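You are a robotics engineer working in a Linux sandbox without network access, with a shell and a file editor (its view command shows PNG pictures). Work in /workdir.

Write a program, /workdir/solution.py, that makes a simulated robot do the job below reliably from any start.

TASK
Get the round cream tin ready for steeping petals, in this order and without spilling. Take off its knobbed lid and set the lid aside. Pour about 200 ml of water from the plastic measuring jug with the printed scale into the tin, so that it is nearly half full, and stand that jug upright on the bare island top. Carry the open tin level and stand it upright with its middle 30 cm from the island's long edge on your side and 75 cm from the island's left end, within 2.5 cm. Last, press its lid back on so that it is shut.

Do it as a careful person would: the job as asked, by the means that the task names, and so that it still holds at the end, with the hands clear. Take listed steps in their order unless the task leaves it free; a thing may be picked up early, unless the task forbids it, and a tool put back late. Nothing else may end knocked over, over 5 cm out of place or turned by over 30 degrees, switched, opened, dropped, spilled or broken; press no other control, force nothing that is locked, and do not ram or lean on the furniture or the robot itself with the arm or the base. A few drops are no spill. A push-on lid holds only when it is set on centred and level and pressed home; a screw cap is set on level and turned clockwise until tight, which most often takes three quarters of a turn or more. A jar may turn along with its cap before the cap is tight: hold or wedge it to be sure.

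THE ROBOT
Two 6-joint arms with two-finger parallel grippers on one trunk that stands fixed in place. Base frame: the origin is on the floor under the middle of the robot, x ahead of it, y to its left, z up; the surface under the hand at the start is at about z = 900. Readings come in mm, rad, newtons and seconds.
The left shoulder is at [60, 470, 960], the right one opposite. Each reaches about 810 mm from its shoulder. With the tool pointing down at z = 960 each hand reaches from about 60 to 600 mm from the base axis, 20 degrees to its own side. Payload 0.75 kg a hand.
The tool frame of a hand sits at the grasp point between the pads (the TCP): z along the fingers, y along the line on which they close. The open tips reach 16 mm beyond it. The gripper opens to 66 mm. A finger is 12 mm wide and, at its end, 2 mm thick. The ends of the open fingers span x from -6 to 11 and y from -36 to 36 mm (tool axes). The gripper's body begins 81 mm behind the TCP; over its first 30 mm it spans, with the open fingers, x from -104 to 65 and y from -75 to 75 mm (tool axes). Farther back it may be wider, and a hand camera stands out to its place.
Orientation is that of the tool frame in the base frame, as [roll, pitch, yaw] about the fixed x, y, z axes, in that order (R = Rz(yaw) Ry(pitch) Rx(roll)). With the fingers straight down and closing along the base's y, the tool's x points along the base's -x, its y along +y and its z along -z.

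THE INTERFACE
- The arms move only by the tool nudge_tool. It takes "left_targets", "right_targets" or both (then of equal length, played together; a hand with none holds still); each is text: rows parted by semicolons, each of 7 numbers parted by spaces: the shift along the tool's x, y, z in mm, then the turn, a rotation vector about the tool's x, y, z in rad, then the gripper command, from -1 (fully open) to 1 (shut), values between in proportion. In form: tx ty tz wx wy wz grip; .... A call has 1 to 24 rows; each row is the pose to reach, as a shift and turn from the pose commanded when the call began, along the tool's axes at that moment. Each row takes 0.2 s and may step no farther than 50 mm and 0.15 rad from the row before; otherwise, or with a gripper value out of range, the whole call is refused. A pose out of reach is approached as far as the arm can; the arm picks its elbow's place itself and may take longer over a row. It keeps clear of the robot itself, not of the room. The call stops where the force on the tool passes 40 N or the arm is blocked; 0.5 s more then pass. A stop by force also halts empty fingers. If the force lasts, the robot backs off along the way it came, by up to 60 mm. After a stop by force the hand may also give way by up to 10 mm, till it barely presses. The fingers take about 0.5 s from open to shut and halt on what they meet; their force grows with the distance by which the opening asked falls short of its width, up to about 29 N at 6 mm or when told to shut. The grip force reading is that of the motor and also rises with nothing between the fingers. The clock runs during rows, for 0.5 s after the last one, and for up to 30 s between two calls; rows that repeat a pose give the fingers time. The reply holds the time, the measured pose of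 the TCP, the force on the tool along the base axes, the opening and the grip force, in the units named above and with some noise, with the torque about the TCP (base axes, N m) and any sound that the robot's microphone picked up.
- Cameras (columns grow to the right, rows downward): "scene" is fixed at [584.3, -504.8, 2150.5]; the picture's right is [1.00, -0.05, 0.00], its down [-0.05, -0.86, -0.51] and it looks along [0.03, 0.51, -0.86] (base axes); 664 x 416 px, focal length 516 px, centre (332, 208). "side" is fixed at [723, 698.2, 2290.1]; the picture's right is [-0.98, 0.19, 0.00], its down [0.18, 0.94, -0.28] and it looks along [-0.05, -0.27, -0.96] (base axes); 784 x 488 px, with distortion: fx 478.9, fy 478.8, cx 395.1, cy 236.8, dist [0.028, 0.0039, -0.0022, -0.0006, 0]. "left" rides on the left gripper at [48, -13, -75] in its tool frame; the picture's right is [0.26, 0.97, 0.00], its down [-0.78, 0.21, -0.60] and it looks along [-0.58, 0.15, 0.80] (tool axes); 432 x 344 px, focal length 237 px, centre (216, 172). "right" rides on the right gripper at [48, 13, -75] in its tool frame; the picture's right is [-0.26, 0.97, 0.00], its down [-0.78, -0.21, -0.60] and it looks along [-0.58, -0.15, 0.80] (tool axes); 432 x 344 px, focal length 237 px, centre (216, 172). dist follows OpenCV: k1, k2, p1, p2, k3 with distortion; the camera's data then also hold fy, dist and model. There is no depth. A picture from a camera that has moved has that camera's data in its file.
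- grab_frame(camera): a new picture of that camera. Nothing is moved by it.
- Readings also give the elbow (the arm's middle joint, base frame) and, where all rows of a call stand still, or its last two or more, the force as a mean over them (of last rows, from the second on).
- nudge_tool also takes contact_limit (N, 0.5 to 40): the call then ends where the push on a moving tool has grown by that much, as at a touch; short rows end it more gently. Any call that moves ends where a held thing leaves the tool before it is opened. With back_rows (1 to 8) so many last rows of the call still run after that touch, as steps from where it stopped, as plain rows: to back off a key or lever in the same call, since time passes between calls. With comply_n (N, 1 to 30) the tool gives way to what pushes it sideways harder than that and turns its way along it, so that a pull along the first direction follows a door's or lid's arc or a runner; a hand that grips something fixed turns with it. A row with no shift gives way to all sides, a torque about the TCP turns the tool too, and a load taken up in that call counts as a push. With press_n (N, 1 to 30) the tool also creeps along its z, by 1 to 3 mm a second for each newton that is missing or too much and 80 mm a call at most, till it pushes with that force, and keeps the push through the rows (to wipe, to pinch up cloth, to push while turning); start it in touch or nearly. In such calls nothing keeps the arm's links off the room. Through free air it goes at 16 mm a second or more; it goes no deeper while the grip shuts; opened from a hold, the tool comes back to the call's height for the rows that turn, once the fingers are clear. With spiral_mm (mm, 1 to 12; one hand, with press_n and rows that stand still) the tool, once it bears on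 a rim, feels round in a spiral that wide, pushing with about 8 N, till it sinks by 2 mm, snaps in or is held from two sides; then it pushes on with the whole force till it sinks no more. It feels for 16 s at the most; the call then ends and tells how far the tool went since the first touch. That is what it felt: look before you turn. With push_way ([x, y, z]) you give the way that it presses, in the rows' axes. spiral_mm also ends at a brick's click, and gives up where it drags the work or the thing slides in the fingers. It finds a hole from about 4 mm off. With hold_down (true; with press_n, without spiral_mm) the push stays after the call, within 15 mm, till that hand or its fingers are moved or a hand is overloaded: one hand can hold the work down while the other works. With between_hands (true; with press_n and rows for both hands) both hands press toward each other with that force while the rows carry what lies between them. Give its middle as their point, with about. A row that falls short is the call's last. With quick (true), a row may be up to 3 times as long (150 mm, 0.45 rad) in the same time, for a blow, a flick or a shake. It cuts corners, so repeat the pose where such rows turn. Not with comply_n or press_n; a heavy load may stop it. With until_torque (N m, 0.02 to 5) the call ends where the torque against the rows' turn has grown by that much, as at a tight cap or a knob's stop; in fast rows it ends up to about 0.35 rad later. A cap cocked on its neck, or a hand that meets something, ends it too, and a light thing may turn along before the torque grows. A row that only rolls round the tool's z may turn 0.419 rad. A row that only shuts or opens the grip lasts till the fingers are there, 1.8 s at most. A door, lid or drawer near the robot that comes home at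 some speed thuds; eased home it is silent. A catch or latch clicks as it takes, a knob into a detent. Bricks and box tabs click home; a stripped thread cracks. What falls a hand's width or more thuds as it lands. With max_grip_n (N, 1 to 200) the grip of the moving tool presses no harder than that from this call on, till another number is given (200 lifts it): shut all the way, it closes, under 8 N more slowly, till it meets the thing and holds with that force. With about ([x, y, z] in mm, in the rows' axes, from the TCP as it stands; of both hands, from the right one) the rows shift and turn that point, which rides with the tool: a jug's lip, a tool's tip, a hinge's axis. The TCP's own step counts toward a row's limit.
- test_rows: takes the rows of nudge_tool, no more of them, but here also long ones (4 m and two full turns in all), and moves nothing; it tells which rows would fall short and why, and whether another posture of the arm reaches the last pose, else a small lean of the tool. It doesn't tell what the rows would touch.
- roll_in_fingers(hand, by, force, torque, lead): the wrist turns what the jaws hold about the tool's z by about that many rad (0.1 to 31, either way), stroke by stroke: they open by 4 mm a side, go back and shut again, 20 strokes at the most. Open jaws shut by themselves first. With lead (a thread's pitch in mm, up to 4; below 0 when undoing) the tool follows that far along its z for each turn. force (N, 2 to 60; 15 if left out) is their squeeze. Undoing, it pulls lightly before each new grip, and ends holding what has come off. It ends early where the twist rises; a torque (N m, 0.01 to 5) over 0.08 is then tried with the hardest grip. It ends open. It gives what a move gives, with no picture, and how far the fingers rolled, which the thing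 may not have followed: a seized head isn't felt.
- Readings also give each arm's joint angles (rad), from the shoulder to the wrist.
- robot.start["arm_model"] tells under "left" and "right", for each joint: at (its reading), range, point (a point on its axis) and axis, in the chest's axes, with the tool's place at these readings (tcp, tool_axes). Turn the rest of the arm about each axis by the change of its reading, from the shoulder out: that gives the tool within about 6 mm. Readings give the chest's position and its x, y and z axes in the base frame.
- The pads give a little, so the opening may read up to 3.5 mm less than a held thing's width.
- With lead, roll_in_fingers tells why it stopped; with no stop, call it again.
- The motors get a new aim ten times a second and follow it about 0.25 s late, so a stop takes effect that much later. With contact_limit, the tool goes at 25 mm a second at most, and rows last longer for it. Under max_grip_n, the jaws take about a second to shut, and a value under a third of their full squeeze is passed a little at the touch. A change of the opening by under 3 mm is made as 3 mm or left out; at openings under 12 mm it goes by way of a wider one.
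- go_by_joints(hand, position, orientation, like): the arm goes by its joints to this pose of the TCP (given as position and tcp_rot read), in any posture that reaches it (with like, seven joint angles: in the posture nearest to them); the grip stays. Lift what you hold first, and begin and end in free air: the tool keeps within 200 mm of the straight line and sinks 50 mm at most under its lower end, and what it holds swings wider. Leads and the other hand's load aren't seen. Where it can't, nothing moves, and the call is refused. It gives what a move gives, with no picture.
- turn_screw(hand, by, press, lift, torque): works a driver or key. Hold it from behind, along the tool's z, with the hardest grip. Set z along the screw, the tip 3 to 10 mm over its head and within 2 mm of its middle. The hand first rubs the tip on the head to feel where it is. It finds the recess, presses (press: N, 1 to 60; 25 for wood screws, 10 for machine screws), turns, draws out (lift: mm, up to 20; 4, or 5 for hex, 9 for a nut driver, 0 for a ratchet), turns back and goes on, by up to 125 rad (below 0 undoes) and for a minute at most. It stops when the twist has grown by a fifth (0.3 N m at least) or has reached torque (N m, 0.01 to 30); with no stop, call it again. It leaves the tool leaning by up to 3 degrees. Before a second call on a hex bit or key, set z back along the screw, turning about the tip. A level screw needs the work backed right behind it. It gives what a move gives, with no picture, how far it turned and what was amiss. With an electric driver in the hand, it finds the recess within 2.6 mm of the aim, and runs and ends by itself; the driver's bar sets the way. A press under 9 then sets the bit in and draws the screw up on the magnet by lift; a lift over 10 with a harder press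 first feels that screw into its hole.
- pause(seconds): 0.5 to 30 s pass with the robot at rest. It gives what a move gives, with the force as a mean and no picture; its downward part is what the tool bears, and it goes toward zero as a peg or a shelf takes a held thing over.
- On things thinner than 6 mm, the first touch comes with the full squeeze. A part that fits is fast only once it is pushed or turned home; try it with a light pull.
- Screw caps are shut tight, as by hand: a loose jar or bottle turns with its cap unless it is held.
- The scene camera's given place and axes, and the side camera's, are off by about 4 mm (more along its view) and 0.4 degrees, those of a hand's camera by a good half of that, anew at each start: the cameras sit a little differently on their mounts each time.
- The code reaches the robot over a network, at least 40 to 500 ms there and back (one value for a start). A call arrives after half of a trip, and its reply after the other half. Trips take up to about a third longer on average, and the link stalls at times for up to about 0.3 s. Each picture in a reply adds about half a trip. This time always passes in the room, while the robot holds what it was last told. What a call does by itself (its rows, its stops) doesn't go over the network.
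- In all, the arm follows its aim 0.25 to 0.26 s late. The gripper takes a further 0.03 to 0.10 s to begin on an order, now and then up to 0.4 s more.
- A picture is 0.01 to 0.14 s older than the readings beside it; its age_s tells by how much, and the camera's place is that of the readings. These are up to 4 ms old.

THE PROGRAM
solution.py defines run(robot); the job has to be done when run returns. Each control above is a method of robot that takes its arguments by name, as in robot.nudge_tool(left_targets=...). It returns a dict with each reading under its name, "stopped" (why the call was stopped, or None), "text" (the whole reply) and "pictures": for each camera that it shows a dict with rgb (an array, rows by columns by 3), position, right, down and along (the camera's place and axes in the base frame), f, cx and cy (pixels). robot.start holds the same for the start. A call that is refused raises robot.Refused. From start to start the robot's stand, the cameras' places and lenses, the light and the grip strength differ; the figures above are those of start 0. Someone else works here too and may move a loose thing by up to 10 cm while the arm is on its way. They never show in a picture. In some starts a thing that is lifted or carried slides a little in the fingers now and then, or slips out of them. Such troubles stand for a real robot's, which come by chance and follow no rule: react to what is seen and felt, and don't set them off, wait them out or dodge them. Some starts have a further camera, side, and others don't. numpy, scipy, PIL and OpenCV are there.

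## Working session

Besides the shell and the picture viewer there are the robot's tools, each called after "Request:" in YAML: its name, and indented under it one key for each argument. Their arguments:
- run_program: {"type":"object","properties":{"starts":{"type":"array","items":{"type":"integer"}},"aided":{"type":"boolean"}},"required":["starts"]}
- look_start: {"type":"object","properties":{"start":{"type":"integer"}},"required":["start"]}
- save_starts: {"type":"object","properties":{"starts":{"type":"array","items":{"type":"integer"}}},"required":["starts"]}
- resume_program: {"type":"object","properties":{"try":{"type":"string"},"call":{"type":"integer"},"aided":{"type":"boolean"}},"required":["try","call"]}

Start 0 reads:
time_s: 0.0
left_position: [302.4, 184.8, 1187.4]
left_tcp_rot: [3.135, -0.007, 3.141]
left_force: [0.4, -0.2, -0.5]
left_wrist_torque: [-0.03, 0.01, 0.0]
left_width: 66.0
left_grip_force: 0.0
left_joint angles: [0.866, 0.18, 0.0, 0.895, 0.002, 2.077, 0.866]
left_elbow: [132.9, 384.0, 1243.8]
right_position: [300.5, -470.8, 1158.3]
right_tcp_rot: [-3.14, -0.005, 3.136]
right_force: [0.9, -0.2, -0.2]
right_wrist_torque: [0.02, -0.01, 0.0]
right_width: 66.0
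right_grip_force: 0.0
right_joint angles: [-0.002, -0.335, 0.0, 1.585, -0.002, 1.901, 0.002]
right_elbow: [17.1, -470.1, 1262.9]
chest position: [-0.1, -0.1, 960.0]
chest axes: [[1.0, 0.0, 0.0], [0.0, 1.0, 0.0], [0.0, 0.0, 1.0]]
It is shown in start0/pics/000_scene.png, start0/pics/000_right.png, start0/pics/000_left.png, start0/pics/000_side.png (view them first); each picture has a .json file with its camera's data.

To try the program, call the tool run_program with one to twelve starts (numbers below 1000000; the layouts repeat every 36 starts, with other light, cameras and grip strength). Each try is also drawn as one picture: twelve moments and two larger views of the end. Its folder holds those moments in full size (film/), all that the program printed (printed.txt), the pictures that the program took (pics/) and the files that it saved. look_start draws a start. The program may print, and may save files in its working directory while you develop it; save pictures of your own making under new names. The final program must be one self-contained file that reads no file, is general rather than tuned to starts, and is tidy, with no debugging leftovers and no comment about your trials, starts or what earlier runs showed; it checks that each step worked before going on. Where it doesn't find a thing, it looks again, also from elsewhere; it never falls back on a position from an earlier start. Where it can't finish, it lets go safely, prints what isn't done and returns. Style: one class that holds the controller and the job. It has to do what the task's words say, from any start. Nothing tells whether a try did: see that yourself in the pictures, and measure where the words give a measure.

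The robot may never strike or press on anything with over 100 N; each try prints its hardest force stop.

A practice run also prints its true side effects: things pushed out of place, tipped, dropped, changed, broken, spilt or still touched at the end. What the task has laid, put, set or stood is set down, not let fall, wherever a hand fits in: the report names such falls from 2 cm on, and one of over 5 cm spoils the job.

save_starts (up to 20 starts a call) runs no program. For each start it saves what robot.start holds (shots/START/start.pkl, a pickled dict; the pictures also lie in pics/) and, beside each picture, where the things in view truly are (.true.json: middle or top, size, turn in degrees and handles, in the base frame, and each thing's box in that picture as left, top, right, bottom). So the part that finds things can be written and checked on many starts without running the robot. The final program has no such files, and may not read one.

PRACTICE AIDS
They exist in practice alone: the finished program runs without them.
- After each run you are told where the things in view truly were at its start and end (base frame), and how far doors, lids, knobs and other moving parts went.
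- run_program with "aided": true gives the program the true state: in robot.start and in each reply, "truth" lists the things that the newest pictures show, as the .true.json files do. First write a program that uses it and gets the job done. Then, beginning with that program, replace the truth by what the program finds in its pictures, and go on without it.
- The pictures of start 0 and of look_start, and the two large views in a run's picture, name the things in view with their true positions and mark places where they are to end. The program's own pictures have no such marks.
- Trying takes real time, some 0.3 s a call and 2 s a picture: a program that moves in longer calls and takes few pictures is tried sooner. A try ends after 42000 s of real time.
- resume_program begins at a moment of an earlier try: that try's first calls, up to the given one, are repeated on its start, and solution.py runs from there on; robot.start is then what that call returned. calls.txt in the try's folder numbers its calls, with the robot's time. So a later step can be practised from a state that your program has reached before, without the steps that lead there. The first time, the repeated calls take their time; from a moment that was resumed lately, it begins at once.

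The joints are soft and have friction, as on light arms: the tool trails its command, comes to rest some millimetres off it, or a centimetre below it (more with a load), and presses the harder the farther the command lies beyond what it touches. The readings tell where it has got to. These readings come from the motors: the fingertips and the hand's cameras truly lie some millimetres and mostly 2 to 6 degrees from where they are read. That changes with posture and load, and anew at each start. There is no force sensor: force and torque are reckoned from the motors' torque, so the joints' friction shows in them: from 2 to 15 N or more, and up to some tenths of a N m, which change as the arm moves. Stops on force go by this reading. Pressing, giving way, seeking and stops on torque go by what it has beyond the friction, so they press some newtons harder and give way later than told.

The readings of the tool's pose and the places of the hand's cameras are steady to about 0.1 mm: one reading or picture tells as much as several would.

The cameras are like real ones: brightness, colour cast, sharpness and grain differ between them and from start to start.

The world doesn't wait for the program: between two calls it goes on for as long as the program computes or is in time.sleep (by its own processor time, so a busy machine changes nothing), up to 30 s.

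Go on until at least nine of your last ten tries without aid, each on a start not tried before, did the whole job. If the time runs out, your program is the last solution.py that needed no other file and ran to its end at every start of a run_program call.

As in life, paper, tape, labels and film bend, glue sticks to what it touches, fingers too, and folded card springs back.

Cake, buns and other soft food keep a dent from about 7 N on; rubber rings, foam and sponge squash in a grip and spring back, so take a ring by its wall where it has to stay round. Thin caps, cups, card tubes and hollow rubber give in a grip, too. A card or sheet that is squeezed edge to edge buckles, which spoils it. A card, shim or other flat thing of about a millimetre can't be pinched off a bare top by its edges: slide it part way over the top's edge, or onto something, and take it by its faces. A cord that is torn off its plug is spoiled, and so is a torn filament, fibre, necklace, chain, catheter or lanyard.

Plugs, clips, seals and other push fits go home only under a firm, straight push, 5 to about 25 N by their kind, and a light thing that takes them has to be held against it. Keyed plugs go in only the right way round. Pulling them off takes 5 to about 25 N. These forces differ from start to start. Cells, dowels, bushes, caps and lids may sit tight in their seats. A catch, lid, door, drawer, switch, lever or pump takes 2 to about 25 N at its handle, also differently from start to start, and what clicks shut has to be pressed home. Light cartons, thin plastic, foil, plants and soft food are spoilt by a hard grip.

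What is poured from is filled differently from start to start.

```bash
cd /workdir; ls -la . start0 start0/pics; cat start0/pics/*.json; nproc; python3 -c "import cv2,scipy,numpy;print(cv2.__version__,scipy.__version__,numpy.__version__)"; python3 --version
```

```text
.:
total 16
drwxr-xr-x  4 agent agent 4096 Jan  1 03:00 .
drwxr-xr-x 22 root  root  4096 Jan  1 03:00 ..
drwxr-xr-x  2 agent agent 4096 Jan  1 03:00 pics
drwxr-xr-x  3 agent agent 4096 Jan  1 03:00 start0

start0:
total 12
drwxr-xr-x 3 agent agent 4096 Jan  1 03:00 .
drwxr-xr-x 4 agent agent 4096 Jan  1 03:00 ..
drwxr-xr-x 2 agent agent 4096 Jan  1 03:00 pics

start0/pics:
total 1420
drwxr-xr-x 2 agent agent   4096 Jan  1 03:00 .
drwxr-xr-x 3 agent agent   4096 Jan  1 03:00 ..
-rw-r--r-- 1 agent agent    196 Jan  1  1970 000_left.json
-rw-r--r-- 1 agent agent 184892 Jan  1  1970 000_left.png
-rw-r--r-- 1 agent agent    199 Jan  1  1970 000_right.json
-rw-r--r-- 1 agent agent 269341 Jan  1  1970 000_right.png
-rw-r--r-- 1 agent agent    197 Jan  1  1970 000_scene.json
-rw-r--r-- 1 agent agent 428682 Jan  1  1970 000_scene.png
-rw-r--r-- 1 agent agent    273 Jan  1  1970 000_side.json
-rw-r--r-- 1 agent agent 539203 Jan  1  1970 000_side.png
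{"position": [255.7, 172.4, 1262.5], "right": [-0.2553, 0.9668, 0.0074], "down": [0.7793, 0.2013, 0.5934], "along": [0.5722, 0.1573, -0.8049], "f": 237.1, "cx": 216.0, "cy": 172.0, "age_s": 0.067}{"position": [253.6, -456.9, 1233.5], "right": [0.2609, 0.9653, -0.0034], "down": [0.7774, -0.2081, 0.5935], "along": [0.5723, -0.1575, -0.8048], "f": 237.1, "cx": 216.0, "cy": 172.0, "age_s": 0.076}{"position": [584.3, -504.8, 2150.5], "right": [0.9986, -0.0528, 0.0], "down": [-0.0455, -0.8605, -0.5073], "along": [0.0268, 0.5066, -0.8617], "f": 516.2, "cx": 332.0, "cy": 208.0, "age_s": 0.094}{"position": [723.0, 698.2, 2290.1], "right": [-0.9822, 0.1879, 0.0], "down": [0.1805, 0.9434, -0.2782], "along": [-0.0523, -0.2732, -0.9605], "f": 478.9, "cx": 395.1, "cy": 236.8, "fy": 478.8, "dist": [0.028, 0.0039, -0.0022, -0.0006, 0], "model": "radial", "age_s": 0.09}2
4.12.0 1.16.1 2.3.5
Python 3.13.15
```

View /workdir/start0/pics/000_scene.png

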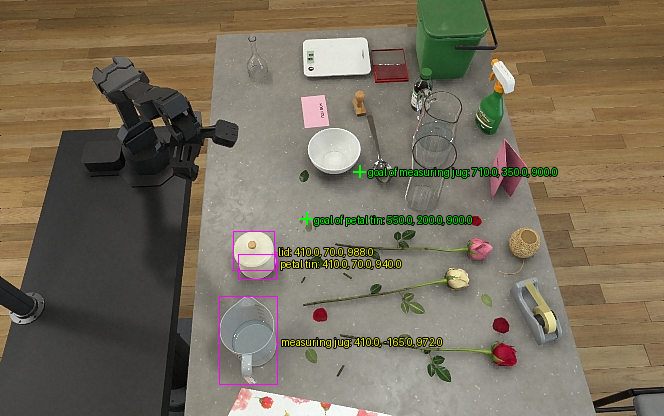

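View /workdir/start0/pics/000_side.png

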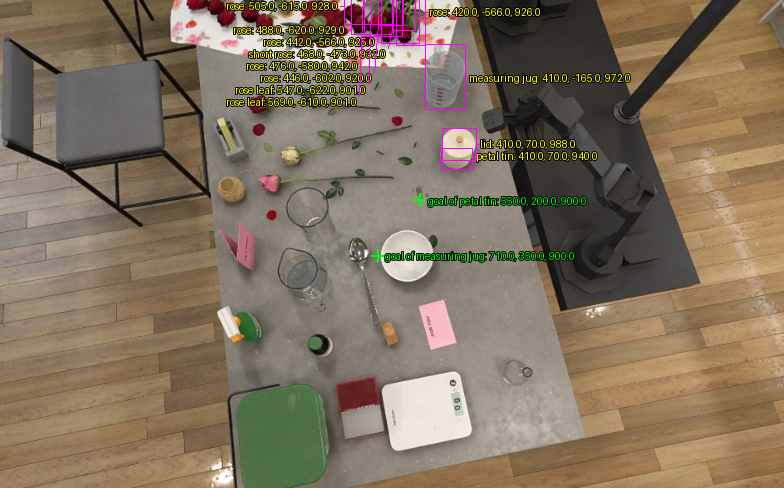

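View /workdir/start0/pics/000_left.png

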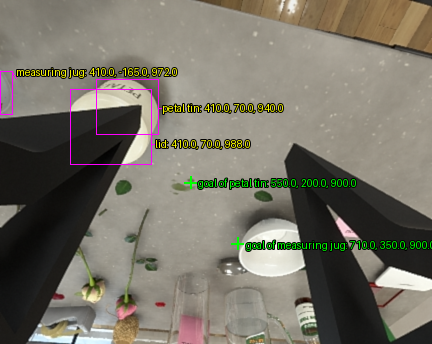

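View /workdir/start0/pics/000_right.png

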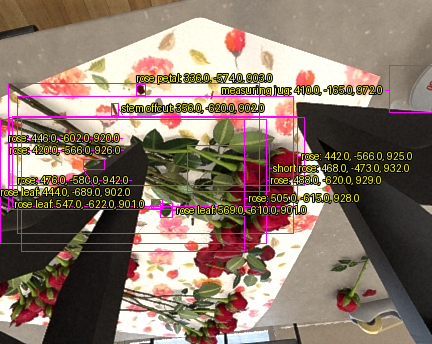

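Request:
save_starts:
  starts: [0,1,2,3,4,5,6,7,8,9,10,11,12,13,14,15,16,17,18,19]

```text
shots/0: start.pkl, pics/000_scene.true.json, pics/000_right.true.json, pics/000_left.true.json, pics/000_side.true.json
shots/1: start.pkl, pics/000_scene.true.json, pics/000_right.true.json, pics/000_left.true.json, pics/000_side.true.json
shots/2: start.pkl, pics/000_scene.true.json, pics/000_right.true.json, pics/000_left.true.json, pics/000_side.true.json
shots/3: start.pkl, pics/000_scene.true.json, pics/000_right.true.json, pics/000_left.true.json, pics/000_side.true.json
shots/4: start.pkl, pics/000_scene.true.json, pics/000_right.true.json, pics/000_left.true.json, pics/000_side.true.json
shots/5: start.pkl, pics/000_scene.true.json, pics/000_right.true.json, pics/000_left.true.json, pics/000_side.true.json
shots/6: start.pkl, pics/000_scene.true.json, pics/000_right.true.json, pics/000_left.true.json, pics/000_side.true.json
shots/7: start.pkl, pics/000_scene.true.json, pics/000_right.true.json, pics/000_left.true.json, pics/000_side.true.json
shots/8: start.pkl, pics/000_scene.true.json, pics/000_right.true.json, pics/000_left.true.json, pics/000_side.true.json
shots/9: start.pkl, pics/000_scene.true.json, pics/000_right.true.json, pics/000_left.true.json, pics/000_side.true.json
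shots/10: start.pkl, pics/000_scene.true.json, pics/000_right.true.json, pics/000_left.true.json, pics/000_side.true.json
shots/11: start.pkl, pics/000_scene.true.json, pics/000_right.true.json, pics/000_left.true.json, pics/000_side.true.json
shots/12: start.pkl, pics/000_scene.true.json, pics/000_right.true.json, pics/000_left.true.json, pics/000_side.true.json
shots/13: start.pkl, pics/000_scene.true.json, pics/000_right.true.json, pics/000_left.true.json, pics/000_side.true.json
shots/14: start.pkl, pics/000_scene.true.json, pics/000_right.true.json, pics/000_left.true.json, pics/000_side.true.json
shots/15: start.pkl, pics/000_scene.true.json, pics/000_right.true.json, pics/000_left.true.json, pics/000_side.true.json
shots/16: start.pkl, pics/000_scene.true.json, pics/000_right.true.json, pics/000_left.true.json, pics/000_side.true.json
shots/17: start.pkl, pics/000_scene.true.json, pics/000_right.true.json, pics/000_left.true.json, pics/000_side.true.json
shots/18: start.pkl, pics/000_scene.true.json, pics/000_right.true.json, pics/000_left.true.json, pics/000_side.true.json
shots/19: start.pkl, pics/000_scene.true.json, pics/000_right.true.json, pics/000_left.true.json, pics/000_side.true.json
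```

Request:
save_starts:
  starts: [20,21,22,23,24,25,26,27,28,29,30,31,32,33,34,35,36,37,38,39]

```text
shots/20: start.pkl, pics/000_scene.true.json, pics/000_right.true.json, pics/000_left.true.json, pics/000_side.true.json
shots/21: start.pkl, pics/000_scene.true.json, pics/000_right.true.json, pics/000_left.true.json, pics/000_side.true.json
shots/22: start.pkl, pics/000_scene.true.json, pics/000_right.true.json, pics/000_left.true.json, pics/000_side.true.json
shots/23: start.pkl, pics/000_scene.true.json, pics/000_right.true.json, pics/000_left.true.json, pics/000_side.true.json
shots/24: start.pkl, pics/000_scene.true.json, pics/000_right.true.json, pics/000_left.true.json, pics/000_side.true.json
shots/25: start.pkl, pics/000_scene.true.json, pics/000_right.true.json, pics/000_left.true.json, pics/000_side.true.json
shots/26: start.pkl, pics/000_scene.true.json, pics/000_right.true.json, pics/000_left.true.json, pics/000_side.true.json
shots/27: start.pkl, pics/000_scene.true.json, pics/000_right.true.json, pics/000_left.true.json, pics/000_side.true.json
shots/28: start.pkl, pics/000_scene.true.json, pics/000_right.true.json, pics/000_left.true.json, pics/000_side.true.json
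shots/29: start.pkl, pics/000_scene.true.json, pics/000_right.true.json, pics/000_left.true.json, pics/000_side.true.json
shots/30: start.pkl, pics/000_scene.true.json, pics/000_right.true.json, pics/000_left.true.json, pics/000_side.true.json
shots/31: start.pkl, pics/000_scene.true.json, pics/000_right.true.json, pics/000_left.true.json, pics/000_side.true.json
shots/32: start.pkl, pics/000_scene.true.json, pics/000_right.true.json, pics/000_left.true.json, pics/000_side.true.json
shots/33: start.pkl, pics/000_scene.true.json, pics/000_right.true.json, pics/000_left.true.json, pics/000_side.true.json
shots/34: start.pkl, pics/000_scene.true.json, pics/000_right.true.json, pics/000_left.true.json, pics/000_side.true.json
shots/35: start.pkl, pics/000_scene.true.json, pics/000_right.true.json, pics/000_left.true.json, pics/000_side.true.json
shots/36: start.pkl, pics/000_scene.true.json, pics/000_right.true.json, pics/000_left.true.json, pics/000_side.true.json
shots/37: start.pkl, pics/000_scene.true.json, pics/000_right.true.json, pics/000_left.true.json, pics/000_side.true.json
shots/38: start.pkl, pics/000_scene.true.json, pics/000_right.true.json, pics/000_left.true.json, pics/000_side.true.json
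shots/39: start.pkl, pics/000_scene.true.json, pics/000_right.true.json, pics/000_left.true.json, pics/000_side.true.json
```

```bash
cd /workdir; ls shots/0 shots/0/pics; cat shots/0/pics/000_scene.true.json; echo; python3 -c "
import pickle
d=pickle.load(open('shots/0/start.pkl','rb'))
for k,v in d.items():
    if k=='pictures':
        for c,p in v.items(): print(c,{a:(b if a!='rgb' else b.shape) for a,b in p.items()})
    else: print(k,repr(v))
"
```

```text
shots/0:
pics
start.pkl

shots/0/pics:
000_left.json
000_left.png
000_left.true.json
000_right.json
000_right.png
000_right.true.json
000_scene.json
000_scene.png
000_scene.true.json
000_side.json
000_side.png
000_side.true.json
{"time_s": 0.0, "things": [{"name": "petal tin", "centre": [410.0, 70.0, 940.0], "size": [96.0, 96.0, 80.0], "yaw": -90.0, "tilt": 0, "foot_top_z": [900.0, 980.0], "box": [238, 254, 276, 279]}, {"name": "measuring jug", "centre": [410.0, -165.0, 972.0], "size": [173.0, 120.0, 145.0], "yaw": -90.0, "tilt": 0, "foot_top_z": [900.0, 1045.0], "handles": [[410.0, -245.0, 980.0]], "box": [219, 296, 277, 384]}, {"name": "island top", "top": [710.0, 350.0, 900.0], "size": [1140.0, 880.0], "yaw": -90.0}, {"name": "lid", "centre": [410.0, 70.0, 988.0], "size": [101.0, 101.0, 44.0], "yaw": -90.0, "tilt": 0, "foot_top_z": [966.0, 1010.0], "handles": [[410.0, 70.0, 1005.0]], "box": [233, 231, 274, 270]}, {"name": "rose petal", "centre": [336.0, -574.0, 903.0], "size": [13.0, 12.0, 4.0], "yaw": -19.0, "tilt": 0, "foot_top_z": [900.0, 905.0]}, {"name": "rose", "centre": [420.0, -566.0, 926.0], "size": [442.0, 104.0, 51.0], "yaw": -106.0, "tilt": 0, "foot_top_z": [900.0, 952.0]}, {"name": "short rose", "centre": [468.0, -473.0, 932.0], "size": [142.0, 53.0, 51.0], "yaw": -130.0, "tilt": 8, "foot_top_z":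 [897.0, 968.0]}, {"name": "stem offcut", "centre": [356.0, -620.0, 902.0], "size": [16.0, 4.0, 4.0], "yaw": 175.0, "tilt": 0, "foot_top_z": [900.0, 904.0]}, {"name": "rose", "centre": [442.0, -566.0, 925.0], "size": [447.0, 75.0, 49.0], "yaw": -119.0, "tilt": 0, "foot_top_z": [900.0, 950.0]}, {"name": "rose", "centre": [476.0, -580.0, 942.0], "size": [441.0, 120.0, 66.0], "yaw": -130.0, "tilt": 0, "foot_top_z": [908.0, 976.0]}, {"name": "rose", "centre": [446.0, -602.0, 920.0], "size": [398.0, 98.0, 39.0], "yaw": -133.0, "tilt": 0, "foot_top_z": [900.0, 940.0]}, {"name": "rose", "centre": [488.0, -620.0, 929.0], "size": [496.0, 68.0, 53.0], "yaw": -131.0, "tilt": 13, "foot_top_z": [891.0, 967.0]}, {"name": "rose leaf", "centre": [444.0, -689.0, 902.0], "size": [49.0, 26.0, 4.0], "yaw": -101.0, "tilt": 0, "foot_top_z": [900.0, 904.0]}, {"name": "rose", "centre": [505.0, -615.0, 928.0], "size": [421.0, 63.0, 55.0], "yaw": -138.0, "tilt": 2, "foot_top_z": [899.0, 957.0]}, {"name": "rose leaf", "centre": [547.0, -622.0, 901.0], "size": [26.0, 18.0, 2.0], "yaw": -46.0, "tilt": 2, "foot_top_z": [900.0, 903.0]}, {"name": "rose leaf", "centre": [569.0, -610.0, 901.0], "size": [40.0, 23.0, 2.0], "yaw": -23.0, "tilt": 0, "foot_top_z": [900.0, 903.0]}]}
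stopped None
text 'time_s: 0.0\nleft_position: [302.4, 184.8, 1187.4]\nleft_tcp_rot: [3.135, -0.007, 3.141]\nleft_force: [0.4, -0.2, -0.5]\nleft_wrist_torque: [-0.03, 0.01, 0.0]\nleft_width: 66.0\nleft_grip_force: 0.0\nleft_joint angles: [0.866, 0.18, 0.0, 0.895, 0.002, 2.077, 0.866]\nleft_elbow: [132.9, 384.0, 1243.8]\nright_position: [300.5, -470.8, 1158.3]\nright_tcp_rot: [-3.14, -0.005, 3.136]\nright_force: [0.9, -0.2, -0.2]\nright_wrist_torque: [0.02, -0.01, 0.0]\nright_width: 66.0\nright_grip_force: 0.0\nright_joint angles: [-0.002, -0.335, 0.0, 1.585, -0.002, 1.901, 0.002]\nright_elbow: [17.1, -470.1, 1262.9]\nchest position: [-0.1, -0.1, 960.0]\nchest axes: [[1.0, 0.0, 0.0], [0.0, 1.0, 0.0], [0.0, 0.0, 1.0]]'
time_s 0.0
left_position [302.4, 184.8, 1187.4]
left_tcp_rot [3.135, -0.007, 3.141]
left_force [0.4, -0.2, -0.5]
left_wrist_torque [-0.03, 0.01, 0.0]
left_width 66.0
left_grip_force 0.0
left_joint angles [0.866, 0.18, 0.0, 0.895, 0.002, 2.077, 0.866]
left_elbow [132.9, 384.0, 1243.8]
right_position [300.5, -470.8, 1158.3]
right_tcp_rot [-3.14, -0.005, 3.136]
right_force [0.9, -0.2, -0.2]
right_wrist_torque [0.02, -0.01, 0.0]
right_width 66.0
right_grip_force 0.0
right_joint angles [-0.002, -0.335, 0.0, 1.585, -0.002, 1.901, 0.002]
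right_elbow [17.1, -470.1, 1262.9]
chest position [-0.1, -0.1, 960.0]
chest axes [[1.0, 0.0, 0.0], [0.0, 1.0, 0.0], [0.0, 0.0, 1.0]]
scene {'position': array([ 584.3, -504.8, 2150.5]), 'right': array([ 0.9986, -0.0528,  0.    ]), 'down': array([-0.0455, -0.8605, -0.5073]), 'along': array([ 0.0268,  0.5066, -0.8617]), 'f': 516.2, 'cx': 332.0, 'cy': 208.0, 'age_s': 0.094, 'rgb': (416, 664, 3)}
right {'position': array([ 253.6, -456.9, 1233.5]), 'right': array([ 0.2609,  0.9653, -0.0034]), 'down': array([ 0.7774, -0.2081,  0.5935]), 'along': array([ 0.5723, -0.1575, -0.8048]), 'f': 237.1, 'cx': 216.0, 'cy': 172.0, 'age_s': 0.076, 'rgb': (344, 432, 3)}
left {'position': array([ 255.7,  172.4, 1262.5]), 'right': array([-0.2553,  0.9668,  0.0074]), 'down': array([0.7793, 0.2013, 0.5934]), 'along': array([ 0.5722,  0.1573, -0.8049]), 'f': 237.1, 'cx': 216.0, 'cy': 172.0, 'age_s': 0.067, 'rgb': (344, 432, 3)}
side {'position': array([ 723. ,  698.2, 2290.1]), 'right': array([-0.9822,  0.1879,  0.    ]), 'down': array([ 0.1805,  0.9434, -0.2782]), 'along': array([-0.0523, -0.2732, -0.9605]), 'f': 478.9, 'cx': 395.1, 'cy': 236.8, 'fy': 478.8, 'dist': array([ 0.028 ,  0.0039, -0.0022, -0.0006,  0.    ]), 'model': 'radial', 'age_s': 0.09, 'rgb': (488, 784, 3)}
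arm_model {'left': {'at': [0.86533, 0.18012, 0.0, 0.89535, 0.00175, 2.07624, 0.86481], 'range': [[-3.05433, 3.05433], [-1.81514, 1.22173], [0.0, 0.0], [0.03491, 3.10669], [-3.05433, 3.05433], [-1.8326, 2.19911], [-3.05433, 3.05433]], 'point': [[60.0, 470.0, -48.0], [60.0, 470.0, 0.0], [60.0, 470.0, 0.0], [132.8, 384.5, 284.5], [246.9, 250.5, 379.6], [304.0, 183.5, 427.1], [303.2, 184.2, 322.4]], 'axis': [[0.0, 0.0, -1.0], [0.7613, 0.6483, 0.0], [0.0, 0.0, 0.0], [0.7613, 0.6483, 0.0], [-0.5704, 0.6698, -0.4754], [0.7619, 0.6477, -0.0015], [0.0076, -0.0066, 0.9999]], 'slides': [False, False, False, False, False, False, False], 'tcp': [302.5, 184.9, 227.4], 'tool_axes': [[-1.0, 0.0006, 0.0068], [0.0006, 1.0, 0.0066], [-0.0068, 0.0066, -1.0]]}, 'right': {'at': [-0.00105, -0.33598, 0.0, 1.58424, -0.00192, 1.89997, 0.00244], 'range': [[-3.05433, 3.05433], [-1.81514, 1.22173], [0.0, 0.0], [0.03491, 3.10669], [-3.05433, 3.05433], [-1.8326, 2.19911], [-3.05433, 3.05433]], 'point': [[60.0, -470.0, -48.1], [60.0, -470.0, 0.0], [60.0, -470.0, 0.0], [17.3, -470.0, 302.9], [207.0, -470.2, 366.3], [301.9, -470.3, 397.9], [301.2, -470.4, 293.2]], 'axis': [[0.0, 0.0, 1.0], [0.001, 1.0, 0.0], [0.0, 0.0, 0.0], [0.001, 1.0, 0.0], [0.9484, -0.001, 0.317], [0.0017, 1.0, -0.0019], [-0.0067, -0.0019, -1.0]], 'slides': [False, False, False, False, False, False, False], 'tcp': [300.6, -470.6, 198.2], 'tool_axes': [[-1.0, 0.0049, 0.0059], [0.0049, 1.0, -0.0019], [-0.0059, -0.0019, -1.0]]}}
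```

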